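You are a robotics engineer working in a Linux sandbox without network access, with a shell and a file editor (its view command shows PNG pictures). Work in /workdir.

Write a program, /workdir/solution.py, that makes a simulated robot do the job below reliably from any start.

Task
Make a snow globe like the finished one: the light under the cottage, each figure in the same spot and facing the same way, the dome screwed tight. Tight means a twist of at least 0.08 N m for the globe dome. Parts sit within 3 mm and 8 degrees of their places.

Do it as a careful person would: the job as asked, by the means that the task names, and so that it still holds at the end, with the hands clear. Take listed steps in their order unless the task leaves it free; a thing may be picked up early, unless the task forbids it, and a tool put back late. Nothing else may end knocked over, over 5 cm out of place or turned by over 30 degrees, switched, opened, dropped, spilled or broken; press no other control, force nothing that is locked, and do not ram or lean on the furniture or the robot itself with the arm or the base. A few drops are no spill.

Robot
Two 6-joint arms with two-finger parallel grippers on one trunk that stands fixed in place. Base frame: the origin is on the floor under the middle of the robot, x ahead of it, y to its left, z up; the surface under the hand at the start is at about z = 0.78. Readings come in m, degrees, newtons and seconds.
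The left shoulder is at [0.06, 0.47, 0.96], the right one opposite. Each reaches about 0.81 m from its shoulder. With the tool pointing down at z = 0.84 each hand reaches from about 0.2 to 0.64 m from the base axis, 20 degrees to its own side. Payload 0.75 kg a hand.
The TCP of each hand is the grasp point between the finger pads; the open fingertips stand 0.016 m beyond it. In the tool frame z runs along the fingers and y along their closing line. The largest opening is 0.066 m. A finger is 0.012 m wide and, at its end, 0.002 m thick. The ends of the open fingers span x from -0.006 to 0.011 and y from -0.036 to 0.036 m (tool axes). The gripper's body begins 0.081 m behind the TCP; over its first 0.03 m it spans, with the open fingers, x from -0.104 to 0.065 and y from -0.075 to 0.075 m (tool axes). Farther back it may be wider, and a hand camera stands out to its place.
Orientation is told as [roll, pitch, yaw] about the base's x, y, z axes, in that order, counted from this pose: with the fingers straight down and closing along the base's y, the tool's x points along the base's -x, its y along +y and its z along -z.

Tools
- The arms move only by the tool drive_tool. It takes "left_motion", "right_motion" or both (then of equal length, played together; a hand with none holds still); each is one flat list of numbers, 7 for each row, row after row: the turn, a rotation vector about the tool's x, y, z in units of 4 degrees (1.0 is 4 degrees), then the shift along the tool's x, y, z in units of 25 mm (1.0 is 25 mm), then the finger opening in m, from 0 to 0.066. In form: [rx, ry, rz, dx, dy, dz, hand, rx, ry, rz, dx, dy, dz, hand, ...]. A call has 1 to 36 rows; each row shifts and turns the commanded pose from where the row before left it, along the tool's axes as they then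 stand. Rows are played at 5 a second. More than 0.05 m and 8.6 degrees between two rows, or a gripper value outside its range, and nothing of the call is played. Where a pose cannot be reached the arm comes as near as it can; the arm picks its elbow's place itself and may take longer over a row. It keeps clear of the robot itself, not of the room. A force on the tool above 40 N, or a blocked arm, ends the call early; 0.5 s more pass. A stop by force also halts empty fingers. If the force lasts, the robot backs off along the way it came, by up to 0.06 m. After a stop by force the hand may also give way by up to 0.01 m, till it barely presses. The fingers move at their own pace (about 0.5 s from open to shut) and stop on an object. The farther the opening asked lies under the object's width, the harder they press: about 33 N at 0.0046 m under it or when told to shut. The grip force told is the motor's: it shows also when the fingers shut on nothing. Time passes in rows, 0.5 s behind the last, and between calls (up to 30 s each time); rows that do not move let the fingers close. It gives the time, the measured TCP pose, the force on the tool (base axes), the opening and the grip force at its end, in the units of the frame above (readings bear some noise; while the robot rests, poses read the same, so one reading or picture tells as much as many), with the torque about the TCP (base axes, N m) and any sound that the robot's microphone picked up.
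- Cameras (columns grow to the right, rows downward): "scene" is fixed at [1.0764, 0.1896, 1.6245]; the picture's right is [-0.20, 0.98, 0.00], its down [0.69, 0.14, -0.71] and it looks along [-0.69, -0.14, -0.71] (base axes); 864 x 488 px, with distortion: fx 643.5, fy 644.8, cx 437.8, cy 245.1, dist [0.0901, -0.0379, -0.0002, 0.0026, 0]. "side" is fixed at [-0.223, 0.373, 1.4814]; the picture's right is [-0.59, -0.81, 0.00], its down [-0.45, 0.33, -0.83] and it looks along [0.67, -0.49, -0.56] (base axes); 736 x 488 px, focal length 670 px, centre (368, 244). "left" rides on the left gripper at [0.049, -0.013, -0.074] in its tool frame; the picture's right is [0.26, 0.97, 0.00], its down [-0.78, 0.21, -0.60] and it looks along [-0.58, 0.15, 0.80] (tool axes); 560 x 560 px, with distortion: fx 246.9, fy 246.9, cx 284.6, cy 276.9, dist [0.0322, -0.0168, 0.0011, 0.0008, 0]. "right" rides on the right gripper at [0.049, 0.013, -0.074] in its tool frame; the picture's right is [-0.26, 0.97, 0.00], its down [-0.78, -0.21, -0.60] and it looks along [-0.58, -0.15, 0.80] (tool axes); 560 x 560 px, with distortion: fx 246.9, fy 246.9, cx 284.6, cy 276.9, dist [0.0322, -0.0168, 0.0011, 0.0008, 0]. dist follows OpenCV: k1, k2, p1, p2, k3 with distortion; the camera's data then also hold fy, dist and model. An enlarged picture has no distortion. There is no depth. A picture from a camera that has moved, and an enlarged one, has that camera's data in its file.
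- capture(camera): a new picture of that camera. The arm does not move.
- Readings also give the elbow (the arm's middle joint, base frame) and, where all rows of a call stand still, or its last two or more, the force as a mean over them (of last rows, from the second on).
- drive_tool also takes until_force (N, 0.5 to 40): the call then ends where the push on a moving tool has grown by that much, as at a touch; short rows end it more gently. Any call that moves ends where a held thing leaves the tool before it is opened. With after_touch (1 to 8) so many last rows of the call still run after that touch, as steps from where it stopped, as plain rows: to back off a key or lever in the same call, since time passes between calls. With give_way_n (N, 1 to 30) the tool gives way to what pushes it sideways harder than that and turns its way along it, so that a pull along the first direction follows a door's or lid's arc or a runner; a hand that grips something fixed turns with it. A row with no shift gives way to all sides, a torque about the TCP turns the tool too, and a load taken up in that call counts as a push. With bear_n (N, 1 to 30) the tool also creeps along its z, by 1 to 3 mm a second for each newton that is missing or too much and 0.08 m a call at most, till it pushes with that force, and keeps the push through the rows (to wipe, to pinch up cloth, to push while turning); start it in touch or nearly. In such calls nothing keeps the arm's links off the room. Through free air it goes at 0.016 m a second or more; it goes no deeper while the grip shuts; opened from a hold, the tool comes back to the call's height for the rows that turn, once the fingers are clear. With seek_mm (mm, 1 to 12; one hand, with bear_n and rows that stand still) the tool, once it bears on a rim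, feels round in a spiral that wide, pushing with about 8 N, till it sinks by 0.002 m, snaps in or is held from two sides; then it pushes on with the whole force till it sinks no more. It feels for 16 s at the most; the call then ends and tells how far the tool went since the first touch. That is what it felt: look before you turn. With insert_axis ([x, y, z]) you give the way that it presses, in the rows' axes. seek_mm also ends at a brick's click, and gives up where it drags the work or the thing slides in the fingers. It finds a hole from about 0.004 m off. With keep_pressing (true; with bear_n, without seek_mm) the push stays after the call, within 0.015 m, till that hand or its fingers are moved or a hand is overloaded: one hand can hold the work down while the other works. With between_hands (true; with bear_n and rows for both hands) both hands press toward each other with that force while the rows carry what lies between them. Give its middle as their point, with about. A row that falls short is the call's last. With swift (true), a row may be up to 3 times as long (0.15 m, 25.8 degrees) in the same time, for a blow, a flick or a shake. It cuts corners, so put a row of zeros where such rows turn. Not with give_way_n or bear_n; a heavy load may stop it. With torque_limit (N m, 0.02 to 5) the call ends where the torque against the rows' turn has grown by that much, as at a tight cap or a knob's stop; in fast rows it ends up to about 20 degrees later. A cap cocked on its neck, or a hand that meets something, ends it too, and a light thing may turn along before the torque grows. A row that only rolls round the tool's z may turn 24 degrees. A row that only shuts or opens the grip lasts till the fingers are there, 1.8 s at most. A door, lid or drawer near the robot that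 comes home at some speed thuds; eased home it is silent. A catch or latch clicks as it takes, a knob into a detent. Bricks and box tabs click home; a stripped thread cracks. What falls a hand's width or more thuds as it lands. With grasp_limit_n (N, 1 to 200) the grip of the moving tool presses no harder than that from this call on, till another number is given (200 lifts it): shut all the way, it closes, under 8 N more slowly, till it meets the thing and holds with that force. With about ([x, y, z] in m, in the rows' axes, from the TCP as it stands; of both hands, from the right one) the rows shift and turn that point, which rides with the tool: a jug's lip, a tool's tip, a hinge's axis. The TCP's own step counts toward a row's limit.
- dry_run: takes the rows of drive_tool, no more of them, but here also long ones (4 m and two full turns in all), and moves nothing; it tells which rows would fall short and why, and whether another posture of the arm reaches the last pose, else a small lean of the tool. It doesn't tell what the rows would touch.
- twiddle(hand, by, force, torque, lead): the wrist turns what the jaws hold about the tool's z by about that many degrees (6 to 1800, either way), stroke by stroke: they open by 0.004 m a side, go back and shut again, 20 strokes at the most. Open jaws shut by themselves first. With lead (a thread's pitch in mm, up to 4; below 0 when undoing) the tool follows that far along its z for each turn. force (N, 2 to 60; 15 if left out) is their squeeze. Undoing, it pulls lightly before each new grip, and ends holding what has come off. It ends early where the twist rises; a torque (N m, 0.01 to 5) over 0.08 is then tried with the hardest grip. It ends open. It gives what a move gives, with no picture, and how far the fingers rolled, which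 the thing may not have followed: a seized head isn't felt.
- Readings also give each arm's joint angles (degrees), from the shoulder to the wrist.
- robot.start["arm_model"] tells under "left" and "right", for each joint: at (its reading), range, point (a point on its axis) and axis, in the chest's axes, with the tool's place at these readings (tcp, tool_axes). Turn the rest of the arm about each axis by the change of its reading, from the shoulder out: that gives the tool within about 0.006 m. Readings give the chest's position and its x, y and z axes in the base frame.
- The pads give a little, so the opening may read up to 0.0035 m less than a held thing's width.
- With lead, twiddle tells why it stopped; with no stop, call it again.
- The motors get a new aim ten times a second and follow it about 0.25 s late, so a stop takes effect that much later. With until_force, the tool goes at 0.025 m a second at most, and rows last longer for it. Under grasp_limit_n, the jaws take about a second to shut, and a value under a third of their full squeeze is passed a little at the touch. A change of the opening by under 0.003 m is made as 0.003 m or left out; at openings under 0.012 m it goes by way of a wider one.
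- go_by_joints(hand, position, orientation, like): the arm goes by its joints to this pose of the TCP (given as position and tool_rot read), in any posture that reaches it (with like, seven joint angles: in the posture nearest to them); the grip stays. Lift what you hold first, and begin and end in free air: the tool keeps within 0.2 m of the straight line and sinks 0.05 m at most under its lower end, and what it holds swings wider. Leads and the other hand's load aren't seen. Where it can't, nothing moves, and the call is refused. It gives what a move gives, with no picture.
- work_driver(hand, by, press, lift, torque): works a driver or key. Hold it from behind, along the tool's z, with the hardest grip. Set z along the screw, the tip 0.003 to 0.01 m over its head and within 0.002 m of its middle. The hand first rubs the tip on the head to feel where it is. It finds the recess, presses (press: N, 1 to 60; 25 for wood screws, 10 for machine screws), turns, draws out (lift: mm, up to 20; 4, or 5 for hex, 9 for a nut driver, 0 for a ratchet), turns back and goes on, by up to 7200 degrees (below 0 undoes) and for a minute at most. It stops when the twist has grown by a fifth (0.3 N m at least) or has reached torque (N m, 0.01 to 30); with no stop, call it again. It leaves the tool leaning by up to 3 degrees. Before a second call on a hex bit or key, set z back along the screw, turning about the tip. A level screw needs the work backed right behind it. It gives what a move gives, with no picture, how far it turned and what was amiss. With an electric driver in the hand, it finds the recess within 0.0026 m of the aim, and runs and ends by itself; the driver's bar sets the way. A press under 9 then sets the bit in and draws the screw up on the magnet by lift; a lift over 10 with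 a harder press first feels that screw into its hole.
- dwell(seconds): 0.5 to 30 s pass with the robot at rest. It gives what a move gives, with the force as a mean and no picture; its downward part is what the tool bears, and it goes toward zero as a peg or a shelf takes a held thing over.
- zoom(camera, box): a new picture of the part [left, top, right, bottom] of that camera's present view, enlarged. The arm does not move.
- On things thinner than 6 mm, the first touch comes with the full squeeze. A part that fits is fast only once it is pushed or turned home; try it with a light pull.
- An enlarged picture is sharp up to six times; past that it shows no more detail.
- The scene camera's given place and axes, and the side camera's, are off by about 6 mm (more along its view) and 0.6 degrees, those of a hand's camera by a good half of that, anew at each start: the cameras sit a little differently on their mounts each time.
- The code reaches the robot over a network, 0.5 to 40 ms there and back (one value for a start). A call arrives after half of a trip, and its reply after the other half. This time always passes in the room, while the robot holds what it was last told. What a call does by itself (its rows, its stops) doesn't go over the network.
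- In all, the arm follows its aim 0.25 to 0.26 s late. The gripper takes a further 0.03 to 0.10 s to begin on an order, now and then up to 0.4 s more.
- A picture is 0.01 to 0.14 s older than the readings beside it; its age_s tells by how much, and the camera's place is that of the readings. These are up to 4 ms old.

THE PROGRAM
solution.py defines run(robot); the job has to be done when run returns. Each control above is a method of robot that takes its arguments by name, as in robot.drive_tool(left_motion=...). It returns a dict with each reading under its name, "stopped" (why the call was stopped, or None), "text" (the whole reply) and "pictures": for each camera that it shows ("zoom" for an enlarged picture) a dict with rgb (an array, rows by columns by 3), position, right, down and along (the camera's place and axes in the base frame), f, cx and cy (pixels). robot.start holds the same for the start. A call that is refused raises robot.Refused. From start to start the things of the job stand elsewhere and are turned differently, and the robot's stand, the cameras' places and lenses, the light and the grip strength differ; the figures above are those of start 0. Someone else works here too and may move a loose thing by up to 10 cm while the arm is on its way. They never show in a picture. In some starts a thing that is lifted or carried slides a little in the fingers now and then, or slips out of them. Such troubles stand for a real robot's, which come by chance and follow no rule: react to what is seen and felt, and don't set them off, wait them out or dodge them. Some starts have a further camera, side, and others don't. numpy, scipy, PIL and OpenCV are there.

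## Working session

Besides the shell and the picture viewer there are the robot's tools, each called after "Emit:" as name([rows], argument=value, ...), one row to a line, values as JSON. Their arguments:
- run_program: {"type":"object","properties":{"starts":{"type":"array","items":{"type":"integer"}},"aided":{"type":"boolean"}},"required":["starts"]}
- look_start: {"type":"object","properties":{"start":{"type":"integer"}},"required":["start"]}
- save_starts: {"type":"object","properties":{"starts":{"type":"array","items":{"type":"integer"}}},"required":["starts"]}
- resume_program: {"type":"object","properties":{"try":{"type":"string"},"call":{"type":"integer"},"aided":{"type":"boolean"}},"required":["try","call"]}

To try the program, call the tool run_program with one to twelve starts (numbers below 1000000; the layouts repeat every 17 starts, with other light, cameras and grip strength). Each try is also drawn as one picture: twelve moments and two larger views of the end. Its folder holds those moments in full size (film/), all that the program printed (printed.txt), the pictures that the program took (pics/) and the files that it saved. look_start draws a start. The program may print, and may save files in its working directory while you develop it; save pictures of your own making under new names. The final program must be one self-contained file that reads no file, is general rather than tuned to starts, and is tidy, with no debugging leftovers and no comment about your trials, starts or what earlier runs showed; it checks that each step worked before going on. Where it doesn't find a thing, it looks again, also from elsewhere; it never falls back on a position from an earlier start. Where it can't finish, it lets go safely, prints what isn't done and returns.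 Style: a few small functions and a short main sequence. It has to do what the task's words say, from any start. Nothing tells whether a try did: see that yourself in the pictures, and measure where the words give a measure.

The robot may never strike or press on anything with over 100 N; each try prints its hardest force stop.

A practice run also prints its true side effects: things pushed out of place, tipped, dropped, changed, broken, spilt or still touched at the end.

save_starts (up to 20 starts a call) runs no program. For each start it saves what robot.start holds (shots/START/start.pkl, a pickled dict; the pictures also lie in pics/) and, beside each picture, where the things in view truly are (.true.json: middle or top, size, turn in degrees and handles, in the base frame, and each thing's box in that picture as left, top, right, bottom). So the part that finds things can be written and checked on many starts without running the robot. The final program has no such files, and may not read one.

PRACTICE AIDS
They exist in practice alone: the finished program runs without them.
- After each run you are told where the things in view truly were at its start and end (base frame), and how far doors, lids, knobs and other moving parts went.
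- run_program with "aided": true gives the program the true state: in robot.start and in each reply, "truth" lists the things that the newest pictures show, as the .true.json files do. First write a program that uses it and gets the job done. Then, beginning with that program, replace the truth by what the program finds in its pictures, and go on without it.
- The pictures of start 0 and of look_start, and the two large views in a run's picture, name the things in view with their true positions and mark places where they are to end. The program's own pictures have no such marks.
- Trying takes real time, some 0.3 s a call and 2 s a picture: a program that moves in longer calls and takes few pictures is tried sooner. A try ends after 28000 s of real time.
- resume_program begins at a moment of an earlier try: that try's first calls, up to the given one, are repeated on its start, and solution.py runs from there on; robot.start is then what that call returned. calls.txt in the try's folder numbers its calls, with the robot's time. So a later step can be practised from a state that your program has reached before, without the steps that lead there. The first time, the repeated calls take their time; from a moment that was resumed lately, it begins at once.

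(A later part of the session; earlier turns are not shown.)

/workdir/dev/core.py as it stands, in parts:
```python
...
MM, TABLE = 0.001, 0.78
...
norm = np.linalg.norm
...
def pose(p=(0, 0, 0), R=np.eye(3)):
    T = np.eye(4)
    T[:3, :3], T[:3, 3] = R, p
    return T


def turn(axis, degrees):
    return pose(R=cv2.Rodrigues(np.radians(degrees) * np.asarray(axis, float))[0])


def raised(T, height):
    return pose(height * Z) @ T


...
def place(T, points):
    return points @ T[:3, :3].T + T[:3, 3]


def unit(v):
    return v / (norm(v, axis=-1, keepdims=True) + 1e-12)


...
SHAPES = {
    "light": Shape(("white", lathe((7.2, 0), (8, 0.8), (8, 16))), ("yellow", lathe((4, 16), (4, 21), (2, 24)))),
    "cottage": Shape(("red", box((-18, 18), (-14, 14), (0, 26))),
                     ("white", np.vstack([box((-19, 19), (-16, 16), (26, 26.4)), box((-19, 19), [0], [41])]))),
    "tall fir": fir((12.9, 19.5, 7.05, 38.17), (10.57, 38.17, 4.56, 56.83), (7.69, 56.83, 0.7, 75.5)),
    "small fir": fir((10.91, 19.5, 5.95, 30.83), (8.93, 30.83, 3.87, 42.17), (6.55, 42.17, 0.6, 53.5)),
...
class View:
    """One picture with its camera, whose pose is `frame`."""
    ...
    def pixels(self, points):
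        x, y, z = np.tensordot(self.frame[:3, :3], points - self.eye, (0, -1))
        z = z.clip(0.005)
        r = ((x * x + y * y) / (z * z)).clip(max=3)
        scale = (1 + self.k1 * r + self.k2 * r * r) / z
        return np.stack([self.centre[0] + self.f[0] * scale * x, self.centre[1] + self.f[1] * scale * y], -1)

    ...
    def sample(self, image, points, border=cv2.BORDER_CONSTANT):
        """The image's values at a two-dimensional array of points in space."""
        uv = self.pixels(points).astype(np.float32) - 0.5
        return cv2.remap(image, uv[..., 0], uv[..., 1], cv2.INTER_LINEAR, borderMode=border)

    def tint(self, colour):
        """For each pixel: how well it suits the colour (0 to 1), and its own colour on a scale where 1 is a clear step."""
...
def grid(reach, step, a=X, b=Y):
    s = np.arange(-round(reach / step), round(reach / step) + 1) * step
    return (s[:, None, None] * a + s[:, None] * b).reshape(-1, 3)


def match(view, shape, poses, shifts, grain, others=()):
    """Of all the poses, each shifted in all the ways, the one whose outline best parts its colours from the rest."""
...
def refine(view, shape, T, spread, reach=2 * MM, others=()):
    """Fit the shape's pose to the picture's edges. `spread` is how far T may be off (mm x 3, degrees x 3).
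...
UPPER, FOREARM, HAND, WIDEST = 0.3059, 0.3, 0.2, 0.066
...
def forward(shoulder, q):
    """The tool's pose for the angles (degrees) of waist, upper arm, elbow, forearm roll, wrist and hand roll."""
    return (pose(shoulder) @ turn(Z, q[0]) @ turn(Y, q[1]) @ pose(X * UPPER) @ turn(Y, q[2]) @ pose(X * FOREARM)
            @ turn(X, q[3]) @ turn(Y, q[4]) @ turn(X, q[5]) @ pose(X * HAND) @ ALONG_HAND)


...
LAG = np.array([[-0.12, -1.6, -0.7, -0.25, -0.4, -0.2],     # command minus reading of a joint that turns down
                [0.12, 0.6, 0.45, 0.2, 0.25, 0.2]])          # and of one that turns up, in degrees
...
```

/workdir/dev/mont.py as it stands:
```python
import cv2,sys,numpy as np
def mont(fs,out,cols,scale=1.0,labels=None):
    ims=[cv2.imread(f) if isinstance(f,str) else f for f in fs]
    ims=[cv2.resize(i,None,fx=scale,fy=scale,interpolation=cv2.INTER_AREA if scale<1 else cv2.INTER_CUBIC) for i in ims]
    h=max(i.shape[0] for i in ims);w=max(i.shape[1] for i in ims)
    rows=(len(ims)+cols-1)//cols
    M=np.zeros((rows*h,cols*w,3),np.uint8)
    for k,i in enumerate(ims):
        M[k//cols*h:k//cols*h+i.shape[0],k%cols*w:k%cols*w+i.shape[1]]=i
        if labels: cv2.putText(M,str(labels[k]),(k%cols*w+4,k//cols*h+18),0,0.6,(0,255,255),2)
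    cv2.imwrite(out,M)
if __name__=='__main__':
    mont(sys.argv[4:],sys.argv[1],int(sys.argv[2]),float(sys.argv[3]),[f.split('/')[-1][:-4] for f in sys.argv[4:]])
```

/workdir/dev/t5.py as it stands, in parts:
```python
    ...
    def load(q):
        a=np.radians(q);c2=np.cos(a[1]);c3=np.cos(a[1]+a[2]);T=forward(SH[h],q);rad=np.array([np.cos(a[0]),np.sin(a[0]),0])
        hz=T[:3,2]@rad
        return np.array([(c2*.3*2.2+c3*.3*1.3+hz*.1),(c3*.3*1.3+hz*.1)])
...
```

View /workdir/dev/m1.png

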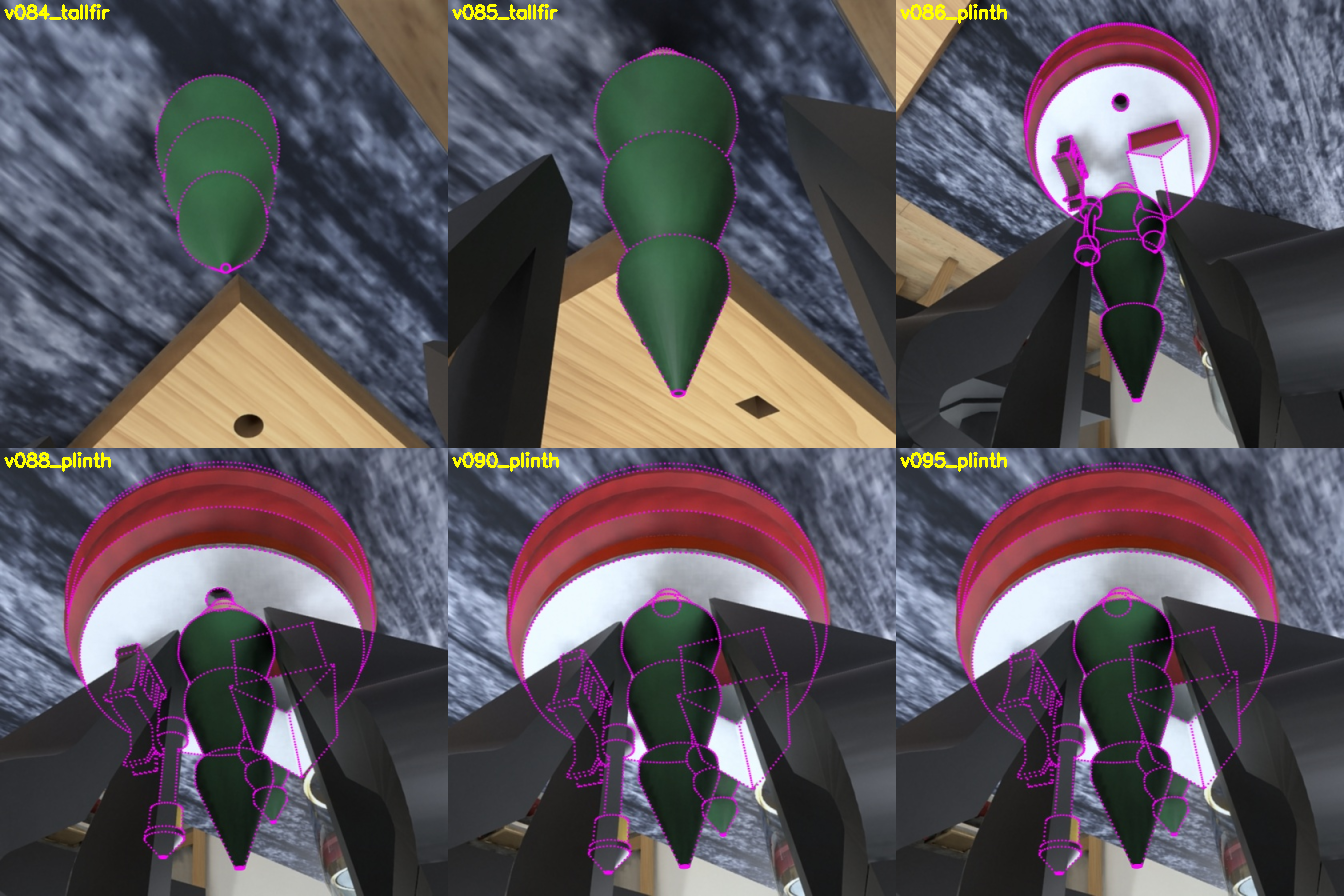

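```bash
cd /workdir; for f in runs/027_start103 runs/030_start104 runs/030_start118; do sed 's/  */ /g; s/-0\.0\b/0/g; s/\[ /[/g' $f/log.txt | awk '/==/{printf "\n%s %s %s %s: ",$3,$4,$5,$6} /held/{ if (match($0,/rel \[[^]]*\]/)) {r=substr($0,RSTART+5,RLENGTH-6); split(r,a," "); if (a[3]<11 && n<999) printf "(%s) ",r}} /PRINT/{exit}' | cut -c1-420; done
```

```text
light right lean [10.0: (-0.7 0.3 0.6) 
cottage right lean [11.0: (-0.6 0.6 2.6) (-0.2 0.0 0.9) 
deer right lean [9.0: (0.8 0 1.5) 
small fir left lean: 
small fir right lean: (2.3 -0.2 9.8) (-2.1 3.9 9.6) (-1.7 4.2 9.4) (-2.9 4.1 9.4) (-1.5 1.4 8.8) (-1.8 1.6 9.2) (-1.1 1.8 9.2) (-2.7 2.8 9.5) (-2.7 2.4 9.5) (-2.6 4.1 9.5) (-2.0 1.8 9.3) (-1.2 1.0 8.5) (-0.7 1.8 9.0) (-0.2 0.0 0.5) 
lantern right lean [20.0: (-3.0 3.1 9.0) (-3.4 2.3 9.0) (-3.5 2.1 9.1) (-0.2 -0.3 2.4) 
tall fir right lean: (-0.3 0.1 2.4) 
dome right lean [11.0: (0.2 -0.2 7.0) 

light left lean [20.0: 
light right lean [1.0: (-0.6 0 0.7) 
cottage right lean [20.0: (-0.6 0.4 10.2) (-4.6 2.1 4.3) (-3.9 2.2 4.4) (-4.7 3.8 3.8) (-5.1 2.9 3.6) (-0.5 0.1 -1.0) 
deer right lean [10.0: (-0.2 0.8 9.5) (-0.4 0.8 8.9) (-0.4 0.9 9.2) (-4.4 4.3 9.4) (-0.9 1.1 7.5) (0.3 0.6 9.6) (-3.2 1.5 10.6) (-0.5 1.0 9.8) (0.0 0.7 9.3) (-0.1 0.2 9.9) (-3.1 3.1 10.6) (0.1 0.3 2.9) 
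small fir right lean: (-1.3 1.5 9.6) (0.7 0.2 3.7) 
lantern right lean [20.0: (-0.4 0.6 8.1) (-1.3 2.1 4.1) 
tall fir right lean: (-2.0 1.8 9.9) (-2.1 1.1 9.6) (-2.6 0.9 9.6) (-3.0 2.1 9.6) (-1.9 1.8 9.6) (-2.8 3.3 9.7) (-2.2 1.6 9.6) (-2.1 0.2 9.5) (-1.8 2.5 9.7) (-1.4 2.6 10.3) (-2.0 1.6 9.6) (-3.2 1.9 9.6) (-2.2 0.6 9.8) (-1.7 2.5 9.6) 

light left lean [10.0: (1.2 0.8 10.4) (-0.1 -0.1 4.8) 
cottage left lean [-18.0: 
```

```bash
cd /workdir/dev; cat > t22.py <<'EOF'
import pickle,glob
from core import *
import matplotlib;matplotlib.use('Agg');import matplotlib.pyplot as plt
fig,ax=plt.subplots(3,6,figsize=(18,9))
for r,d in enumerate(['027_start103','030_start104','030_start118']):
    L=pickle.load(open(f'../runs/{d}/dump.pkl','rb'))[1]
    aim,read,way,before=(np.array([l[k] for l in L]) for k in (2,3,4,5));side=np.array([l[0]=='left' for l in L])
    q=np.radians(read);T=np.array([forward(np.zeros(3),x) for x in read]);rad=norm(T[:,:2,3],axis=1)
    hand=rad-(UPPER*np.cos(q[:,1])+FOREARM*np.cos(q[:,1]+q[:,2]))
    xs=[rad,UPPER*np.cos(q[:,1])+.6*FOREARM*np.cos(q[:,1]+q[:,2])+.2*hand,FOREARM*np.cos(q[:,1]+q[:,2])+.35*hand,read[:,3],hand,rad]
    for j in range(6):
        m=abs(read-before)[:,j]>1
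        ax[r,j].scatter(xs[j][m],(aim-read)[m,j],c=np.array(['b','r','c','m'])[way[m,j]+2*side[m]],s=6);ax[r,j].set_title(f'{d} j{j}');ax[r,j].grid()
        for w in (0,1): ax[r,j].axhline(LAG[w,j],c='k',lw=.5)
plt.tight_layout();plt.savefig('m1.png',dpi=80)
EOF
python3 t22.py
```

```text
Traceback (most recent call last):
  File "/workdir/dev/t22.py", line 3, in <module>
    import matplotlib;matplotlib.use('Agg');import matplotlib.pyplot as plt
    ^^^^^^^^^^^^^^^^^
ModuleNotFoundError: No module named 'matplotlib'
```

```bash
cd /workdir/dev; cat > plot.py <<'EOF'
import cv2,numpy as np
COL=[(255,0,0),(0,0,255),(200,200,0),(200,0,200),(0,140,0),(0,140,255)]
def scatter(x,y,c,title,lines=(),w=250,h=280,yr=None):
    im=np.full((h,w,3),255,np.uint8)
    if len(x)==0: return im
    x0,x1=x.min(),x.max()+1e-9;y0,y1=yr or (y.min(),y.max()+1e-9)
    P=lambda a,b:(int(30+(a-x0)/(x1-x0)*(w-36)),int(h-16-(b-y0)/(y1-y0)*(h-34)))
    for v in np.linspace(y0,y1,7): cv2.line(im,P(x0,v),P(x1,v),(225,225,225));cv2.putText(im,f'{v:.1f}',(0,P(x0,v)[1]+3),0,.33,(0,0,0))
    for v in lines: cv2.line(im,P(x0,v),P(x1,v),(0,0,0))
    for a,b,k in zip(x,y,c): cv2.circle(im,P(a,b),1,COL[k],-1)
    cv2.putText(im,title,(30,12),0,.4,(0,0,0));cv2.putText(im,f'{x0:.2f}',(25,h-3),0,.35,(0,0,0));cv2.putText(im,f'{x1:.2f}',(w-36,h-3),0,.35,(0,0,0))
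    return im
EOF
cat > t22.py <<'EOF'
import pickle,glob,sys
from core import *
from plot import *
rows=[]
for r,d in enumerate(sys.argv[1:]):
    L=pickle.load(open(f'../runs/{d}/dump.pkl','rb'))[1]
    aim,read,way,before=(np.array([l[k] for l in L]) for k in (2,3,4,5));side=np.array([l[0]=='left' for l in L])
    q=np.radians(read);T=np.array([forward(np.zeros(3),x) for x in read]);rad=norm(T[:,:2,3],axis=1)
    hand=rad-(UPPER*np.cos(q[:,1])+FOREARM*np.cos(q[:,1]+q[:,2]))
    xs=[rad,UPPER*np.cos(q[:,1])+.6*FOREARM*np.cos(q[:,1]+q[:,2])+.2*hand,FOREARM*np.cos(q[:,1]+q[:,2])+.35*hand,read[:,3],hand,rad]
    row=[]
    for j in range(5):
        m=abs(read-before)[:,j]>.5
        row.append(scatter(xs[j][m],(aim-read)[m,j],way[m,j]+2*side[m],f'{d} j{j}',LAG[:,j],yr=[(-.6,.6),(-3,1.5),(-1.5,1.5),(-.9,.9),(-.9,.9)][j]))
    rows.append(np.hstack(row))
cv2.imwrite('m1.png',np.vstack(rows))
EOF
python3 t22.py 027_start103 030_start104 030_start118
```

```text
(no output)
```

View /workdir/dev/m1.png

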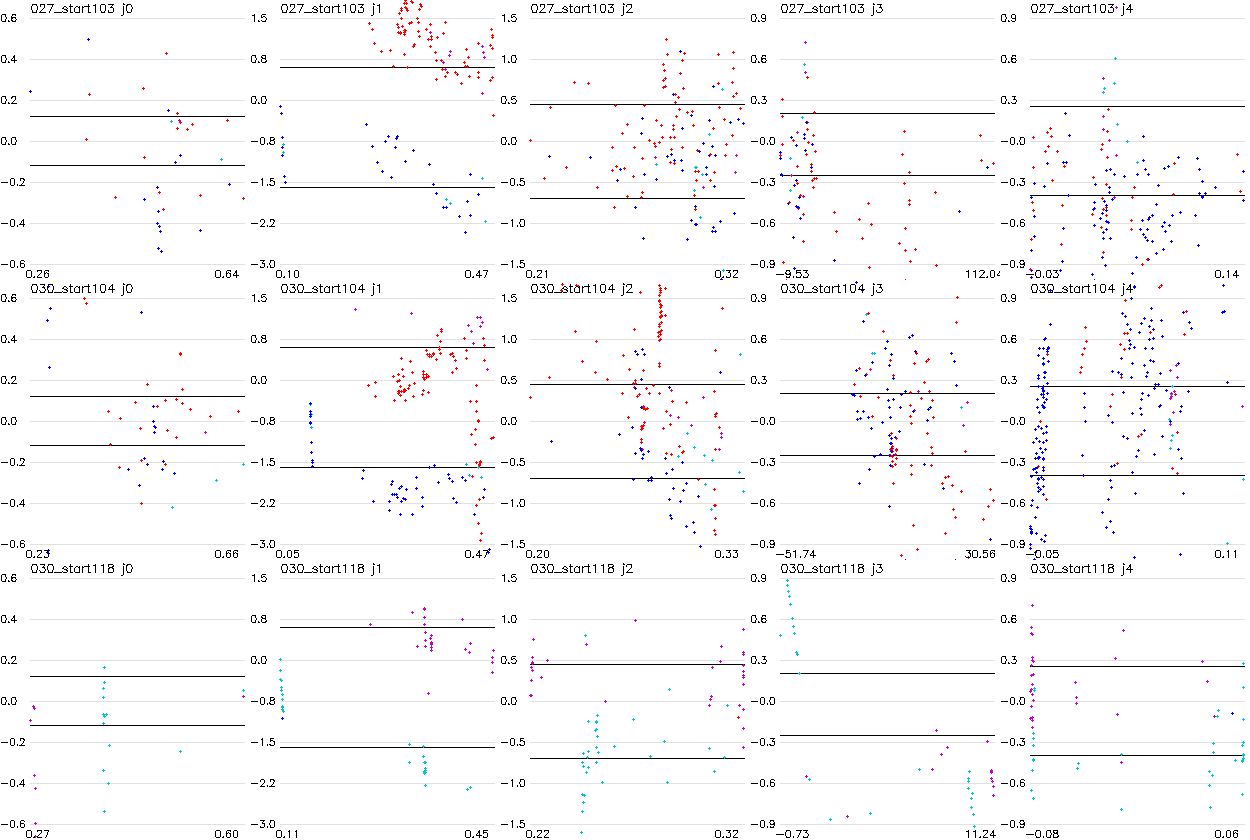

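```bash
cd /workdir/runs/030_start118; ls v02[1-9]* v030*; sed 's/  */ /g' log.txt | grep -A4 '== cottage' | head -8 | cut -c1-200; python3 ../../dev/mont.py ../../dev/m1.png 3 1 v021* v025* v026*
```

```text
v021_findcottage.jpg
v022_findtallfir.jpg
v023_findsmallfir.jpg
v024_findlantern.jpg
v025_cottage.jpg
v026_cottage.jpg
v027_findcottage.jpg
v028_findtallfir.jpg
v029_findsmallfir.jpg
v030_findlantern.jpg
 112 == cottage left lean [-18.0 34.0] w 0.036000000000000004 from [0.267, 0.181, 0.811] to [0.282, 0.078, 0.794] 3.4s
 133 v25 cottage 0.80 shift [ 3.6 -3.8] [ 0.0 0.0 0.5 -0.9 0.5 0.2]
 141 v26 cottage 0.79 shift [-0.4 -0.2] [ 0.0 0.0 0.1 -17.1 121.0 132.1]
 145 PRINT Trying again: the cottage faces the other way
 145 CP 80 survey
--
 150 == cottage left lean [-28.0 24.0] w 0.036000000000000004 from [0.267, 0.181, 0.811] to [0.468, 0.363, 0.794] 3.6s
 170 v31 cottage 0.86 shift [0.6 0.5] [ 0.0 0.0 1.2 -0.9 0.5 0.3]
```

View /workdir/dev/m1.png

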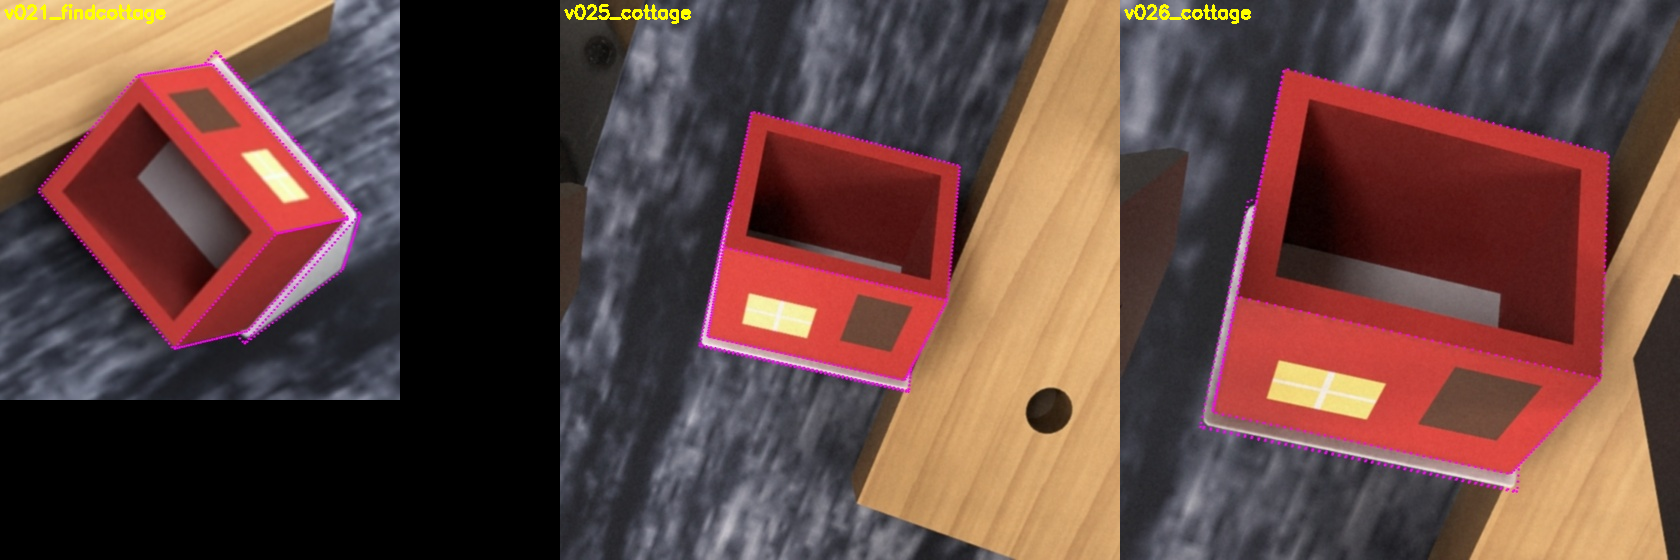

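```bash
cd /workdir/dev; ls ../runs/030_start118/pics | grep -E '^0(6[5-9]|7[0-9]|80)' ; cat dv.py; cat > t23.py <<'EOF'
import pickle,glob,dv
from core import *
st=pickle.load(open('../runs/030_start118/cp80.pkl','rb'));T=st['things']['cottage'];a=st['arms'][0]
for f in sorted(glob.glob('../runs/030_start118/pics/07*zoom*.png')):
    v=View(dv.load(f[:-4]));print(f,v.size)
    if v.size[0]!=v.size[1]: continue
    U=match(v,SHAPES['cottage'],[T],grid(.03,.002),.0015)[1];U,q=refine(v,SHAPES['cottage'],U,(9,9,9,4,4,4),.004);U,q=refine(v,SHAPES['cottage'],U,(9,9,9,4,4,4),.002)
    for W in (U,U@turn(Z,180)):
        w=place(W,np.array([7,-14,14])*MM+grid(4*MM,MM,X,Z))
        print(round(q,2),'dot',(unit(w[0]-v.eye)@W[:3,1]).round(2),[v.sample(v.tint(c),w[None])[...,0].mean().round(2) for c in('yellow','red')],v.sample(v.rgb,w[None])[0].mean(0))
EOF
python3 t23.py
```

```text
067_zoom.json
067_zoom.png
074_zoom.json
074_zoom.png
078_scene.json
078_scene.png
079_zoom.json
079_zoom.png
080_zoom.json
080_zoom.png
import json,pickle,glob
from core import *
from mont import mont
def load(f):
    p=json.load(open(f+'.json'));p['rgb']=cv2.imread(f+'.png')[:,:,::-1].copy()
    return p
def draw(view,items,others=(),crop=None,size=500,gamma=1):
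    """items: [(shape,T)]; crop to them"""
    P=[s.outline(T,view.eye,others)[0] for s,T in items]
    uv=view.pixels(np.vstack(P))
    if crop is False: lo,w=np.zeros(2),view.size.max()
    else:
        lo,hi=uv.min(0).clip(0,view.size),uv.max(0).clip(0,view.size);w=(hi-lo).max()*1.2+10;lo=(lo+hi)/2-w/2
    s=size/w
    im=cv2.warpAffine((255*(view.rgb[:,:,::-1]/255)**gamma).astype(np.uint8),np.array([[s,0,-(lo[0]-.5)*s-.5],[0,s,-(lo[1]-.5)*s-.5]]),(size,size),flags=cv2.INTER_CUBIC)
    for u in (uv-lo)*s-.5: cv2.circle(im,tuple(np.round(u.clip(-999,9999)*16).astype(int)),10,(255,0,255),-1,cv2.LINE_AA,4)
    return im
def shift_search(view,shape,T,rng,others=()):
    o=shape.outline(T,view.eye,others);k=view.shows(o[0],-50);P,out=o[0][k][::2],o[1][k][::2]
    uv=view.pixels(P);n=unit(view.pixels(P+out*1e-4)-uv)
    d=((P-view.eye)@view.frame[:3,2]).mean();px=d/view.f[0]
    s=max(1.,0.25*MM/px)
    g=cv2.GaussianBlur(view.rgb,(0,0),s);b=np.sqrt(g.mean(2)+20)[...,None]
    gx=cv2.Sobel(g,-1,1,0)/b;gy=cv2.Sobel(g,-1,0,1)/b
    r=np.arange(-rng/px,rng/px,1.5*s);D=np.stack(np.meshgrid(r,r),-1).reshape(-1,2)
    sc=[]
    for Dk in np.array_split(D,len(D)//2000+1):
        m=(uv[None]+Dk[:,None]-.5).astype(np.float32)
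        e=norm(cv2.remap(gx,m[...,0],m[...,1],1)*n[:,:1]+cv2.remap(gy,m[...,0],m[...,1],1)*n[:,1:],axis=2)
        sc.append((e*e/(e*e+9)).mean(1))
    t=D[np.concatenate(sc).argmax()]*px
    return nudged(T,np.r_[view.frame[:3,:2]@t,0,0,0])
from scipy.spatial import cKDTree
from scipy.optimize import least_squares
def fit_shape(fn,par,free,obs,rounds=3,spacing=.5,verbose=True):
    """obs: list of [view,T,spread,(kwargs)]"""
    par=dict(par)
    for rd in range(rounds):
        E=[]
        for o in obs:
            sh=Shape(fn(**par,**(o[3] if len(o)>3 else {})),spacing)
            if o[2] is not None: o[1],q=refine(o[0],sh,o[1],o[2],(1.5 if rd==0 else .6)*MM)
            else: q=0
            ol=sh.outline(o[1],o[0].eye);ol=[a[o[0].shows(ol[0])] for a in ol]
            rr=(1.0 if rd==0 else .5 if rd==1 else .3)*MM
            off,w,px=edge_candidates(o[0],ol,rr);w=w*np.exp(-.5*(off/rr)**2);j=w.argmax(1);i=np.arange(len(j));k=w[i,j]>.3
            E.append((o[0].pixels(ol[0]+ol[1]*off[i,j][:,None])[k],px,q))
        def res(x):
            p={**par,**dict(zip(free,x))};r=[(x[:len(free)]-[par[k] for k in free])*.05]
            key=tuple(x[:len(free)])
            for n,(o,(uv,px,q)) in enumerate(zip(obs,E)):
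                kw=o[3] if len(o)>3 else {}
                kk=(key,str(kw))
                if kk not in cache: cache[kk]=Shape(fn(**p,**kw),spacing)
                sh=cache[kk]
                d=x[len(free)+6*n:][:6]
                sp=np.array(o[2] if o[2] is not None else [1e-6]*6)*np.r_[1e3,1e3,1e3,1,1,1]
                T=nudged(o[1],d*np.r_[MM,MM,MM,np.radians([1,1,1])])
                kk=(kk,n,tuple(d))
                if kk not in cache:
                    P,out=sh.outline(T,o[0].eye)[:2];a=o[0].pixels(P);nn=unit(o[0].pixels(P+out*1e-4)-a)
                    j=cKDTree(a).query(uv)[1];cache[kk]=((uv-a[j])*nn[j]).sum(1)*px*1e3*np.sign(nn[j]@[.6,.8])
                r+=[cache[kk],d/np.maximum(sp,1e-3)*.1]
            return np.concatenate(r)
        cache={}
        x=np.r_[[par[k] for k in free],np.zeros(6*len(obs))]
        for it in range(3):
            r0=res(x);J=np.array([(res(x+.05*e)-r0)/.05 for e in np.eye(len(x))]).T
            bad=(abs(J[:,:len(free)]).max(1,initial=0)>3)&(np.arange(len(r0))>=len(free))
            w=1/(1+(r0/(.3 if rd==0 else .1))**2);w[bad]=0;w[:len(free)]=1
            x=x-np.linalg.solve(J.T@(J*w[:,None])+1e-3*np.eye(len(x)),J.T@(w*r0));cache={}
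        par.update(zip(free,map(float,x[:len(free)])))
        for n,o in enumerate(obs): o[1]=nudged(o[1],x[len(free)+6*n:][:6]*np.r_[MM,MM,MM,np.radians([1,1,1])])
    if verbose: print({k:round(v,2) for k,v in par.items()},'med',np.median(abs(r0)).round(3),[round(float(e[2]),2) for e in E])
    return par
../runs/030_start118/pics/074_zoom.png [560 560]
0.0 dot 0.98 [np.float32(0.0), np.float32(0.0)] [0. 0. 0.]
0.0 dot -0.99 [np.float32(0.0), np.float32(0.0)] [0. 0. 0.]
../runs/030_start118/pics/079_zoom.png [864 486]
```

```bash
cd /workdir/dev; cat > t23.py <<'EOF'
import pickle,glob,dv
from core import *
st=pickle.load(open('../runs/030_start118/cp80.pkl','rb'));T=st['things']['cottage'];a=st['arms'][0]
T=pose(a['base']-a['shoulder'])@T
for f in ('067','074'):
    v=View(dv.load(f'../runs/030_start118/pics/{f}_zoom'))
    U=max((match(v,SHAPES['cottage'],[raised(T,h)],grid(.04,.002),.0015) for h in(-.008,-.004,0,.004,.008)),key=first)[1]
    for r in (.004,.003,.002): U,q=refine(v,SHAPES['cottage'],U,(9,9,9,4,4,4),r)
    for W in (U,U@turn(Z,180)):
        w=place(W,np.array([7,-14,14])*MM+grid(4*MM,MM,X,Z))
        print(round(q,2),'dot',(unit(w[0]-v.eye)@W[:3,1]).round(2),[v.sample(v.tint(c),w[None])[...,0].mean().round(2) for c in('yellow','red')],v.sample(v.rgb,w[None])[0].mean(0),v.pixels(w).mean(0),W[:3,3],v.eye)
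EOF
python3 t23.py
```

```text
0.0 dot 0.98 [np.float32(0.0), np.float32(0.0)] [0. 0. 0.] [  5193.39935351 -13757.11033959] [0.22607089 0.12994339 0.80314752] [ 0.2694 -0.0236  0.9003]
0.0 dot -0.99 [np.float32(0.0), np.float32(0.0)] [0. 0. 0.] [  7301.16047024 -15559.55551643] [0.22607089 0.12994339 0.80314752] [ 0.2694 -0.0236  0.9003]
0.0 dot 0.99 [np.float32(0.0), np.float32(0.0)] [0. 0. 0.] [  5299.58139813 -16047.65325895] [0.22607089 0.12994339 0.80314752] [ 0.2692 -0.0262  0.9161]
0.0 dot -0.99 [np.float32(0.0), np.float32(0.0)] [0. 0. 0.] [  7457.13444864 -18021.79090444] [0.22607089 0.12994339 0.80314752] [ 0.2692 -0.0262  0.9161]
```

```bash
cd /workdir/runs/030_start118; awk '$2>110 && $2<147' calls.txt | tr '\n' ';'; ls pics | grep -E '^(08|09|10).*png' | tr '\n' ' '
```

```text
60 112.3 s drive_tool;61 112.3 s capture;62 112.6 s zoom;63 112.6 s zoom;64 112.6 s zoom;65 112.6 s zoom;66 112.7 s zoom;67 112.7 s zoom;68 112.7 s zoom;69 119.8 s zoom;70 121.4 s zoom;71 123.6 s zoom;72 124.8 s zoom;73 132.8 s drive_tool;74 132.8 s zoom;75 134.2 s drive_tool;76 138.5 s drive_tool;77 141.1 s drive_tool;78 141.1 s zoom;79 142.3 s drive_tool;80 145.4 s drive_tool;080_zoom.png 081_zoom.png 082_zoom.png 083_zoom.png 084_zoom.png 085_zoom.png 086_zoom.png 088_zoom.png 089_zoom.png 090_zoom.png 093_zoom.png 098_zoom.png 103_scene.png 104_zoom.png 105_zoom.png 106_zoom.png 107_zoom.png 108_zoom.png 109_zoom.png 
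```

```bash
cd /workdir/dev; sed -i "s/('067','074')/('093','098')/" t23.py; python3 t23.py
```

```text
0.8 dot 0.57 [np.float32(0.14), np.float32(0.06)] [243.62732 224.75456 166.85799] [219.58438492 313.10007794] [0.27679126 0.16573685 0.80770055] [0.2582 0.173  0.9819]
0.8 dot -0.66 [np.float32(0.0), np.float32(0.98)] [81.35929  21.498983 19.078272] [317.83596677 202.71061064] [0.27679126 0.16573685 0.80770055] [0.2582 0.173  0.9819]
0.79 dot 0.47 [np.float32(0.63), np.float32(0.07)] [238.55006 208.60323 138.6692 ] [205.40462151 386.84332736] [0.27551448 0.16670562 0.80764226] [0.2545 0.1758 0.9133]
0.79 dot -0.63 [np.float32(0.0), np.float32(0.99)] [91.220665 25.620476 23.195696] [352.81005412 204.94241537] [0.27551448 0.16670562 0.80764226] [0.2545 0.1758 0.9133]
```

```bash
cd /workdir; sed 's/  */ /g; s/-0\.0\b/0/g; s/\[ /[/g' runs/030_start104/log.txt | awk '$1>1480' | cut -c1-190 | head -40
```

```text
 1483 SURVEY v174 tal 89 0.426,-0.329,0
 1483 == tall fir right lean [9.0 10.0] w 0.0258 from [0.426, -0.329, 0.78] to seat 0.0s
 1488 v175 tall fir 0.74 shift [7.8 4.9] [0.0 0.0 1.4 0.3 -1.2 3.9]
 1493 v176 tall fir 0.68 shift [0.6 0.6] [0.0 0.0 -0.4 0.1 -0.2 -0.6]
 1502 gap 24.6 F 19.8 miss [-0.5 -0.7 -0.6] trim [-5.5 -2.2 0]
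 1516 v177 plinth 0.59 shift [-8.8 -6.0] held 0.71 moved 4.1,0.5 rel [8.0 -0.6 84.1] tilt [-0.2 -0.5] Fz -4.9 miss [-0.5 -0.7 -0.6] then [93.4 108.8 109.9]
 1523 v178 plinth 0.56 shift [0 -0.2] held 0.65 moved 0.2,0.2 rel [0 -0.5 40.0] tilt [-0.8 -0.1] Fz 4.4 miss [-0.6 0.5 -5.3] then [0.0 0.0 0.0]
 1530 v179 plinth 0.56 shift [0.1 0.4] held 0.63 moved 0.1,0.3 rel [0.1 -0.2 12.4] tilt [-0.5 -0.3] Fz 5.0 miss [-0.3 -0.2 -3.4] then [0.0 0.0 0.0]
 1542 v180 plinth 0.56 shift [0.1 0.3] held 0.62 moved 0.1,0.1 rel [-2.6 1.7 9.7] tilt [0.3 -0.5] Fz 1.7 miss [0.1 0 -0.9] then [2.2 1.7 -1.3]
 1547 v181 plinth 0.56 shift [0 0.3] held 0.63 moved 0.3,0.1 rel [-2.0 1.8 9.6] tilt [0.1 -0.6] Fz 1.3 miss [0.1 0.1 -0.1] then [1.9 0.9 -2.5]
 1559 v182 plinth 0.55 shift [-0.1 0.0] held 0.62 moved 0.3,0.2 rel [-2.4 2.1 9.7] tilt [0.5 -0.8] Fz 2.6 miss [0.4 0.7 0.6] then [2.1 0.6 -2.8]
 1571 v183 plinth 0.56 shift [0.2 0.1] held 0.62 moved 0.3,0.4 rel [-1.1 0.9 8.9] tilt [-0.2 -0.5] Fz 2.0 miss [-0.1 0.6 -0.7] then [1.2 0.3 -2.6]
 1582 v184 plinth 0.54 shift [-0.3 0] held 0.63 moved 0.4,0.1 rel [-2.2 2.5 9.6] tilt [0.3 -0.7] Fz 1.5 miss [0.5 0.2 0.5] then [2.1 0.8 -3.1]
 1594 v185 plinth 0.56 shift [0.4 0.1] held 0.62 moved 0.4,0.3 rel [-2.4 2.2 9.6] tilt [0.6 -0.9] Fz 1.7 miss [0.1 -0.1 -0.1] then [2.5 1.4 -2.4]
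 1606 v186 plinth 0.54 shift [-0.1 0] held 0.63 moved 0.3,0.1 rel [-2.5 1.4 9.6] tilt [0.5 -0.6] Fz 2.9 miss [-0.3 -0.6 0.2] then [2.6 2.1 -2.8]
 1618 v187 plinth 0.55 shift [0.2 0.1] held 0.62 moved 0.2,0.3 rel [-1.6 2.5 9.6] tilt [0.8 -0.7] Fz 2.0 miss [0.5 -0.6 0.3] then [1.7 0.9 -2.8]
 1629 v188 plinth 0.53 shift [-0.2 -0.3] held 0.61 moved 0.5,0.1 rel [-1.8 2.3 9.6] tilt [0.3 -0.4] Fz 1.5 miss [-0.1 -0.7 -2.6] then [2.6 1.3 0.0]
 1638 v189 plinth 0.56 shift [0.0 0.1] held 0.63 moved 0.3,0.3 rel [-2.1 2.0 9.6] tilt [0.4 -0.6] Fz 1.6 miss [0.2 0.0 -0.8] then [2.1 1.2 -1.6]
 1650 v190 plinth 0.54 shift [-0.2 0] held 0.61 moved 0.3,0.3 rel [-3.2 2.3 9.5] tilt [0.5 -0.5] Fz 1.1 miss [-0.3 0.4 -1.5] then [3.4 1.5 -1.0]
 1662 v191 plinth 0.53 shift [0.1 0.1] held 0.63 moved 0.5,1.1 rel [-2.9 1.6 9.6] tilt [1.4 -0.5] Fz 2.0 miss [0.4 0.7 1.3] then [1.7 0.7 -4.0]
 1673 v192 plinth 0.52 shift [-0.2 -0.1] held 0.63 moved 0.4,0.5 rel [-2.3 1.4 9.6] tilt [0.5 -0.5] Fz 0.7 miss [-1.0 -0.2 -0.2] then [3.0 1.7 -2.5]
 1685 v193 plinth 0.50 shift [0.3 0.1] held 0.62 moved 0.3,0.5 rel [-1.6 1.8 9.6] tilt [0.3 -0.2] Fz 2.0 miss [-0.3 -0.1 -2.0] then [2.4 0.7 -0.6]
 1690 PRINT Trying again: the tall fir does not go into its place
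 1690 CP 831 survey
 1694 v194 plinth 0.56 shift [-0.8 9.0] held 0.80 moved 1.1,0.6 rel [131.3 160.7 110.5] tilt [4.7 -6.8] Fz -2.3 miss [-0.3 -0.1 -2.0] then [93.3 -194.8 101.3]
 1697 PRINT Trying again: the tall fir is held the wrong way round
 1697 CP 836 survey
 1726 SURVEY v197 sam MISS21 | sam MISS13 | sam MISS13
 1758 PRINT Trying again: the tall fir is not seen between the fingers
 1791 PRINT the tall fir is not seen between the fingers
 1791 PRINT Not done: tall fir, dome
 1791 FINAL lig ok cot BAD [-8.3 0.9 3.5] yaw 24 tilt 0 dee ok sma ok lan ok tal BAD [104.5 34.6 28.7] yaw -106 tilt 69 dom BAD [164.4 95.8 -25.5] yaw 32 tilt 0 plinth [0.549, -0.259] -129.0
 1791 END
```

```bash
cd /workdir; sed -n '826,850p' runs/030_start104/calls.txt | tr '\n' ';'; cd dev; cat > t24.py <<'EOF'
import pickle
from core import *
np.set_printoptions(precision=1,suppress=True,linewidth=200)
L=pickle.load(open('../runs/030_start104/dump.pkl','rb'))[1]
for l in L[-22:]: print(l[0],l[1],'aim',l[2],'read',l[3],forward(np.array([.06,-.47,1.03]),l[3])[:3,3]*1000)
for c in (831,836):
    st=pickle.load(open(f'../runs/030_start104/cp{c}.pkl','rb'));print(st['arms'][1]['reply']['text'][:900])
EOF
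python3 t24.py
```

```text
826 1676.8 s drive_tool;827 1680.0 s drive_tool;828 1682.9 s drive_tool;829 1685.3 s drive_tool;830 1685.3 s zoom;831 1689.5 s drive_tool;832 1690.4 s drive_tool;833 1690.4 s capture;834 1693.9 s drive_tool;835 1693.9 s zoom;836 1696.7 s drive_tool;837 1697.8 s drive_tool;838 1699.3 s drive_tool;839 1699.3 s capture;840 1699.6 s zoom;841 1699.6 s zoom;842 1699.6 s zoom;843 1699.7 s zoom;844 1699.7 s zoom;845 1699.7 s zoom;846 1699.8 s zoom;847 1700.8 s zoom;848 1704.6 s drive_tool;849 1704.6 s zoom;850 1707.9 s drive_tool;right tall fir aim [ 31.9 -27.2  37.9  -7.6  93.  144.9] read [ 32.  -24.7  32.8  -7.9  95.2 144.8] [ 523.1 -212.6  922.6]
right tall fir aim [ 31.9 -27.2  38.5  -7.6  92.5 144.9] read [ 32.  -24.6  33.8  -7.8  94.7 145. ] [ 520.9 -213.8  917.3]
right tall fir aim [ 31.9 -27.   37.9  -7.6  92.9 144.9] read [ 32.  -24.1  32.8  -7.8  95.3 144.9] [ 521.9 -213.2  917.5]
right tall fir aim [ 31.9 -28.7  38.5  -7.6  91.8 144.6] read [ 32.  -24.4  33.3  -7.9  94.2 144.8] [ 524.3 -212.5  916.8]
right tall fir aim [ 31.9 -27.3  21.2  -8.4 109.2 143. ] read [ 31.8 -22.9  13.5  -8.9 112.6 143. ] [ 527.  -213.6 1006. ]
right tall fir aim [ -15.2 -106.4  105.1   -1.3   77.2    0.2] read [ 31.6 -17.7   4.5  -9.4 116.8 142.5] [ 531.6 -213.8  999.3]
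right tall fir aim [ 32.2 -27.7  22.7  -8.  106.8 143. ] read [  7.5 -20.9   6.   -2.5 111.  166.7] [ 610.8 -405.6 1017.1]
right tall fir aim [  7.2 -27.7  -1.   -2.9 122.7 166. ] read [ -0.8 -34.3  35.6  -0.1  94.6 175. ] [ 592.1 -478.2  996.3]
right tall fir aim [ -15.2 -106.5  105.2   -1.7   77.2    0.4] read [ -0.  -17.8   3.2   0.3 110.2 161.5] [ 622.2 -469.6 1000. ]
left None aim [-42.8 -88.8 100.9   1.6  45.6   0.1] read [-41.9 -90.1 101.5   0.5  46.    1.1] [ 359.3 -737.3 1108.3]
left None aim [-55.3 -67.7  75.6   1.6  50.4   0.1] read [-54.9 -69.   76.5   1.4  50.3   0.3] [ 358.5 -888.3 1107.2]
left None aim [  10.1 -106.5  105.4    1.6   73.3    0.1] read [  11.9 -105.6  105.5   -0.4   72.9    2.1] [ 331.  -414.5 1134.1]
right tall fir aim [ -15.2 -106.5  105.2   -1.7   77.2    0.4] read [  12.5 -118.7  131.3  -23.2   56.8   55. ] [ 288.  -487.  1058.6]
right tall fir aim [ -15.2 -104.3  104.    -1.2   77.9    0.4] read [  10.2 -116.5  131.   -20.6   55.4   51.4] [ 292.2 -486.9 1051.2]
right tall fir aim [ 26.3 -69.4 101.1 -14.6  55.7  63.4] read [ 28.  -56.6  94.9 -34.4  46.6  97.9] [ 484.8 -337.4  920. ]
right tall fir aim [ 26.  -63.2 107.6 -17.8  43.8  67.4] read [ 26.2 -50.2  95.3 -41.3  38.9 106. ] [ 500.9 -345.9  875.5]
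right tall fir aim [ 26.5 -63.8 107.6 -17.6  44.5  67.4] read [ 26.9 -49.9  95.6 -40.9  40.  104.5] [ 493.8 -344.4  871.2]
right tall fir aim [ 27.2 -64.1  92.5 -31.6  52.7  92. ] read [ 27.4 -50.4  85.  -51.7  52.8 125.1] [ 548.5 -357.8  945.3]
right tall fir aim [ 26.  -69.4 102.2 -15.   55.   63.4] read [ 28.1 -56.3  95.3 -34.6  46.8  98.4] [ 481.5 -338.9  916.3]
right tall fir aim [ 26.2 -63.8 107.6 -17.6  44.5  67.4] read [ 25.7 -50.4  95.9 -41.4  39.8 106. ] [ 497.3 -353.5  875.2]
right tall fir aim [ 27.3 -63.5 107.  -17.6  44.8  68.1] read [ 27.5 -49.5  94.9 -40.2  40.9 104.4] [ 492.9 -340.3  870.9]
right tall fir aim [ 28.2 -63.4  91.5 -31.3  54.   92.7] read [ 28.2 -49.3  83.2 -51.2  54.3 125. ] [ 550.2 -350.6  944.7]
time: 1689.5
left_position: [0.3271, 0.5237, 1.0666]
left_tool_rot: [-0.3, -17.5, 10.1]
left_ft_force: [-0.2, 0.7, -0.2]
left_torque: [0.03, 0.02, 0.0]
left_grip_width: 0.0277
left_finger_force: 0.0
left_joint angles: [-12.0, -27.9, 0.0, 117.2, 0.9, 73.3, -2.2]
left_elbow: [-0.0261, 0.452, 1.2528]
right_position: [0.5268, -0.2134, 0.9362]
right_tool_rot: [-0.7, -15.6, -113.5]
right_ft_force: [-21.9, -13.7, -5.3]
right_torque: [0.33, -0.36, 0.02]
right_grip_width: 0.0246
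right_finger_force: 20.0
right_joint angles: [31.9, 55.9, 0.0, 24.6, -8.9, 112.6, 143.0]
right_elbow: [0.299, -0.3208, 1.0791]
right joints allow a turn about the tool's z of: [30.0, -310.0]
chest position: [-0.0002, 0.0002, 0.9602]
chest axes: [[1.0, 0.0, 0.0], [0.0, 1.0, 0.0], [0.0, 0.0, 1.0]]
time: 1696.7
left_position: [0.3271, 0.5237, 1.0666]
left_tool_rot: [-0.3, -17.5, 10.1]
left_ft_force: [-0.6, -0.2, 0.2]
left_torque: [-0.01, 0.01, 0.02]
left_grip_width: 0.0277
left_finger_force: 0.0
left_joint angles: [-12.0, -27.9, 0.0, 117.2, 0.9, 73.3, -2.2]
left_elbow: [-0.0261, 0.452, 1.2528]
right_position: [0.5919, -0.478, 0.9265]
right_tool_rot: [-0.4, -5.9, -175.8]
right_ft_force: [32.2, 1.4, 3.0]
right_torque: [-0.1, 0.39, 0.05]
right_grip_width: 0.0246
right_finger_force: 19.2
right_joint angles: [-0.8, 44.5, 0.0, 46.8, -0.1, 94.6, 175.0]
right_elbow: [0.3131, -0.4742, 1.132]
right hand out of reach, approached as far as the arm can: row 8 (row 8: joint 6 at its end (1 is at the shoulder); short by 0.005 m and 2.0 degrees)
right joints allow a turn about the tool's z of: [0.0, -350.0]
chest position: [-0.0002, 0.0002, 0.9602]
chest axes: [[1.0, 0.0, 0.0], [0.0, 1.0, 0.0], [0
```

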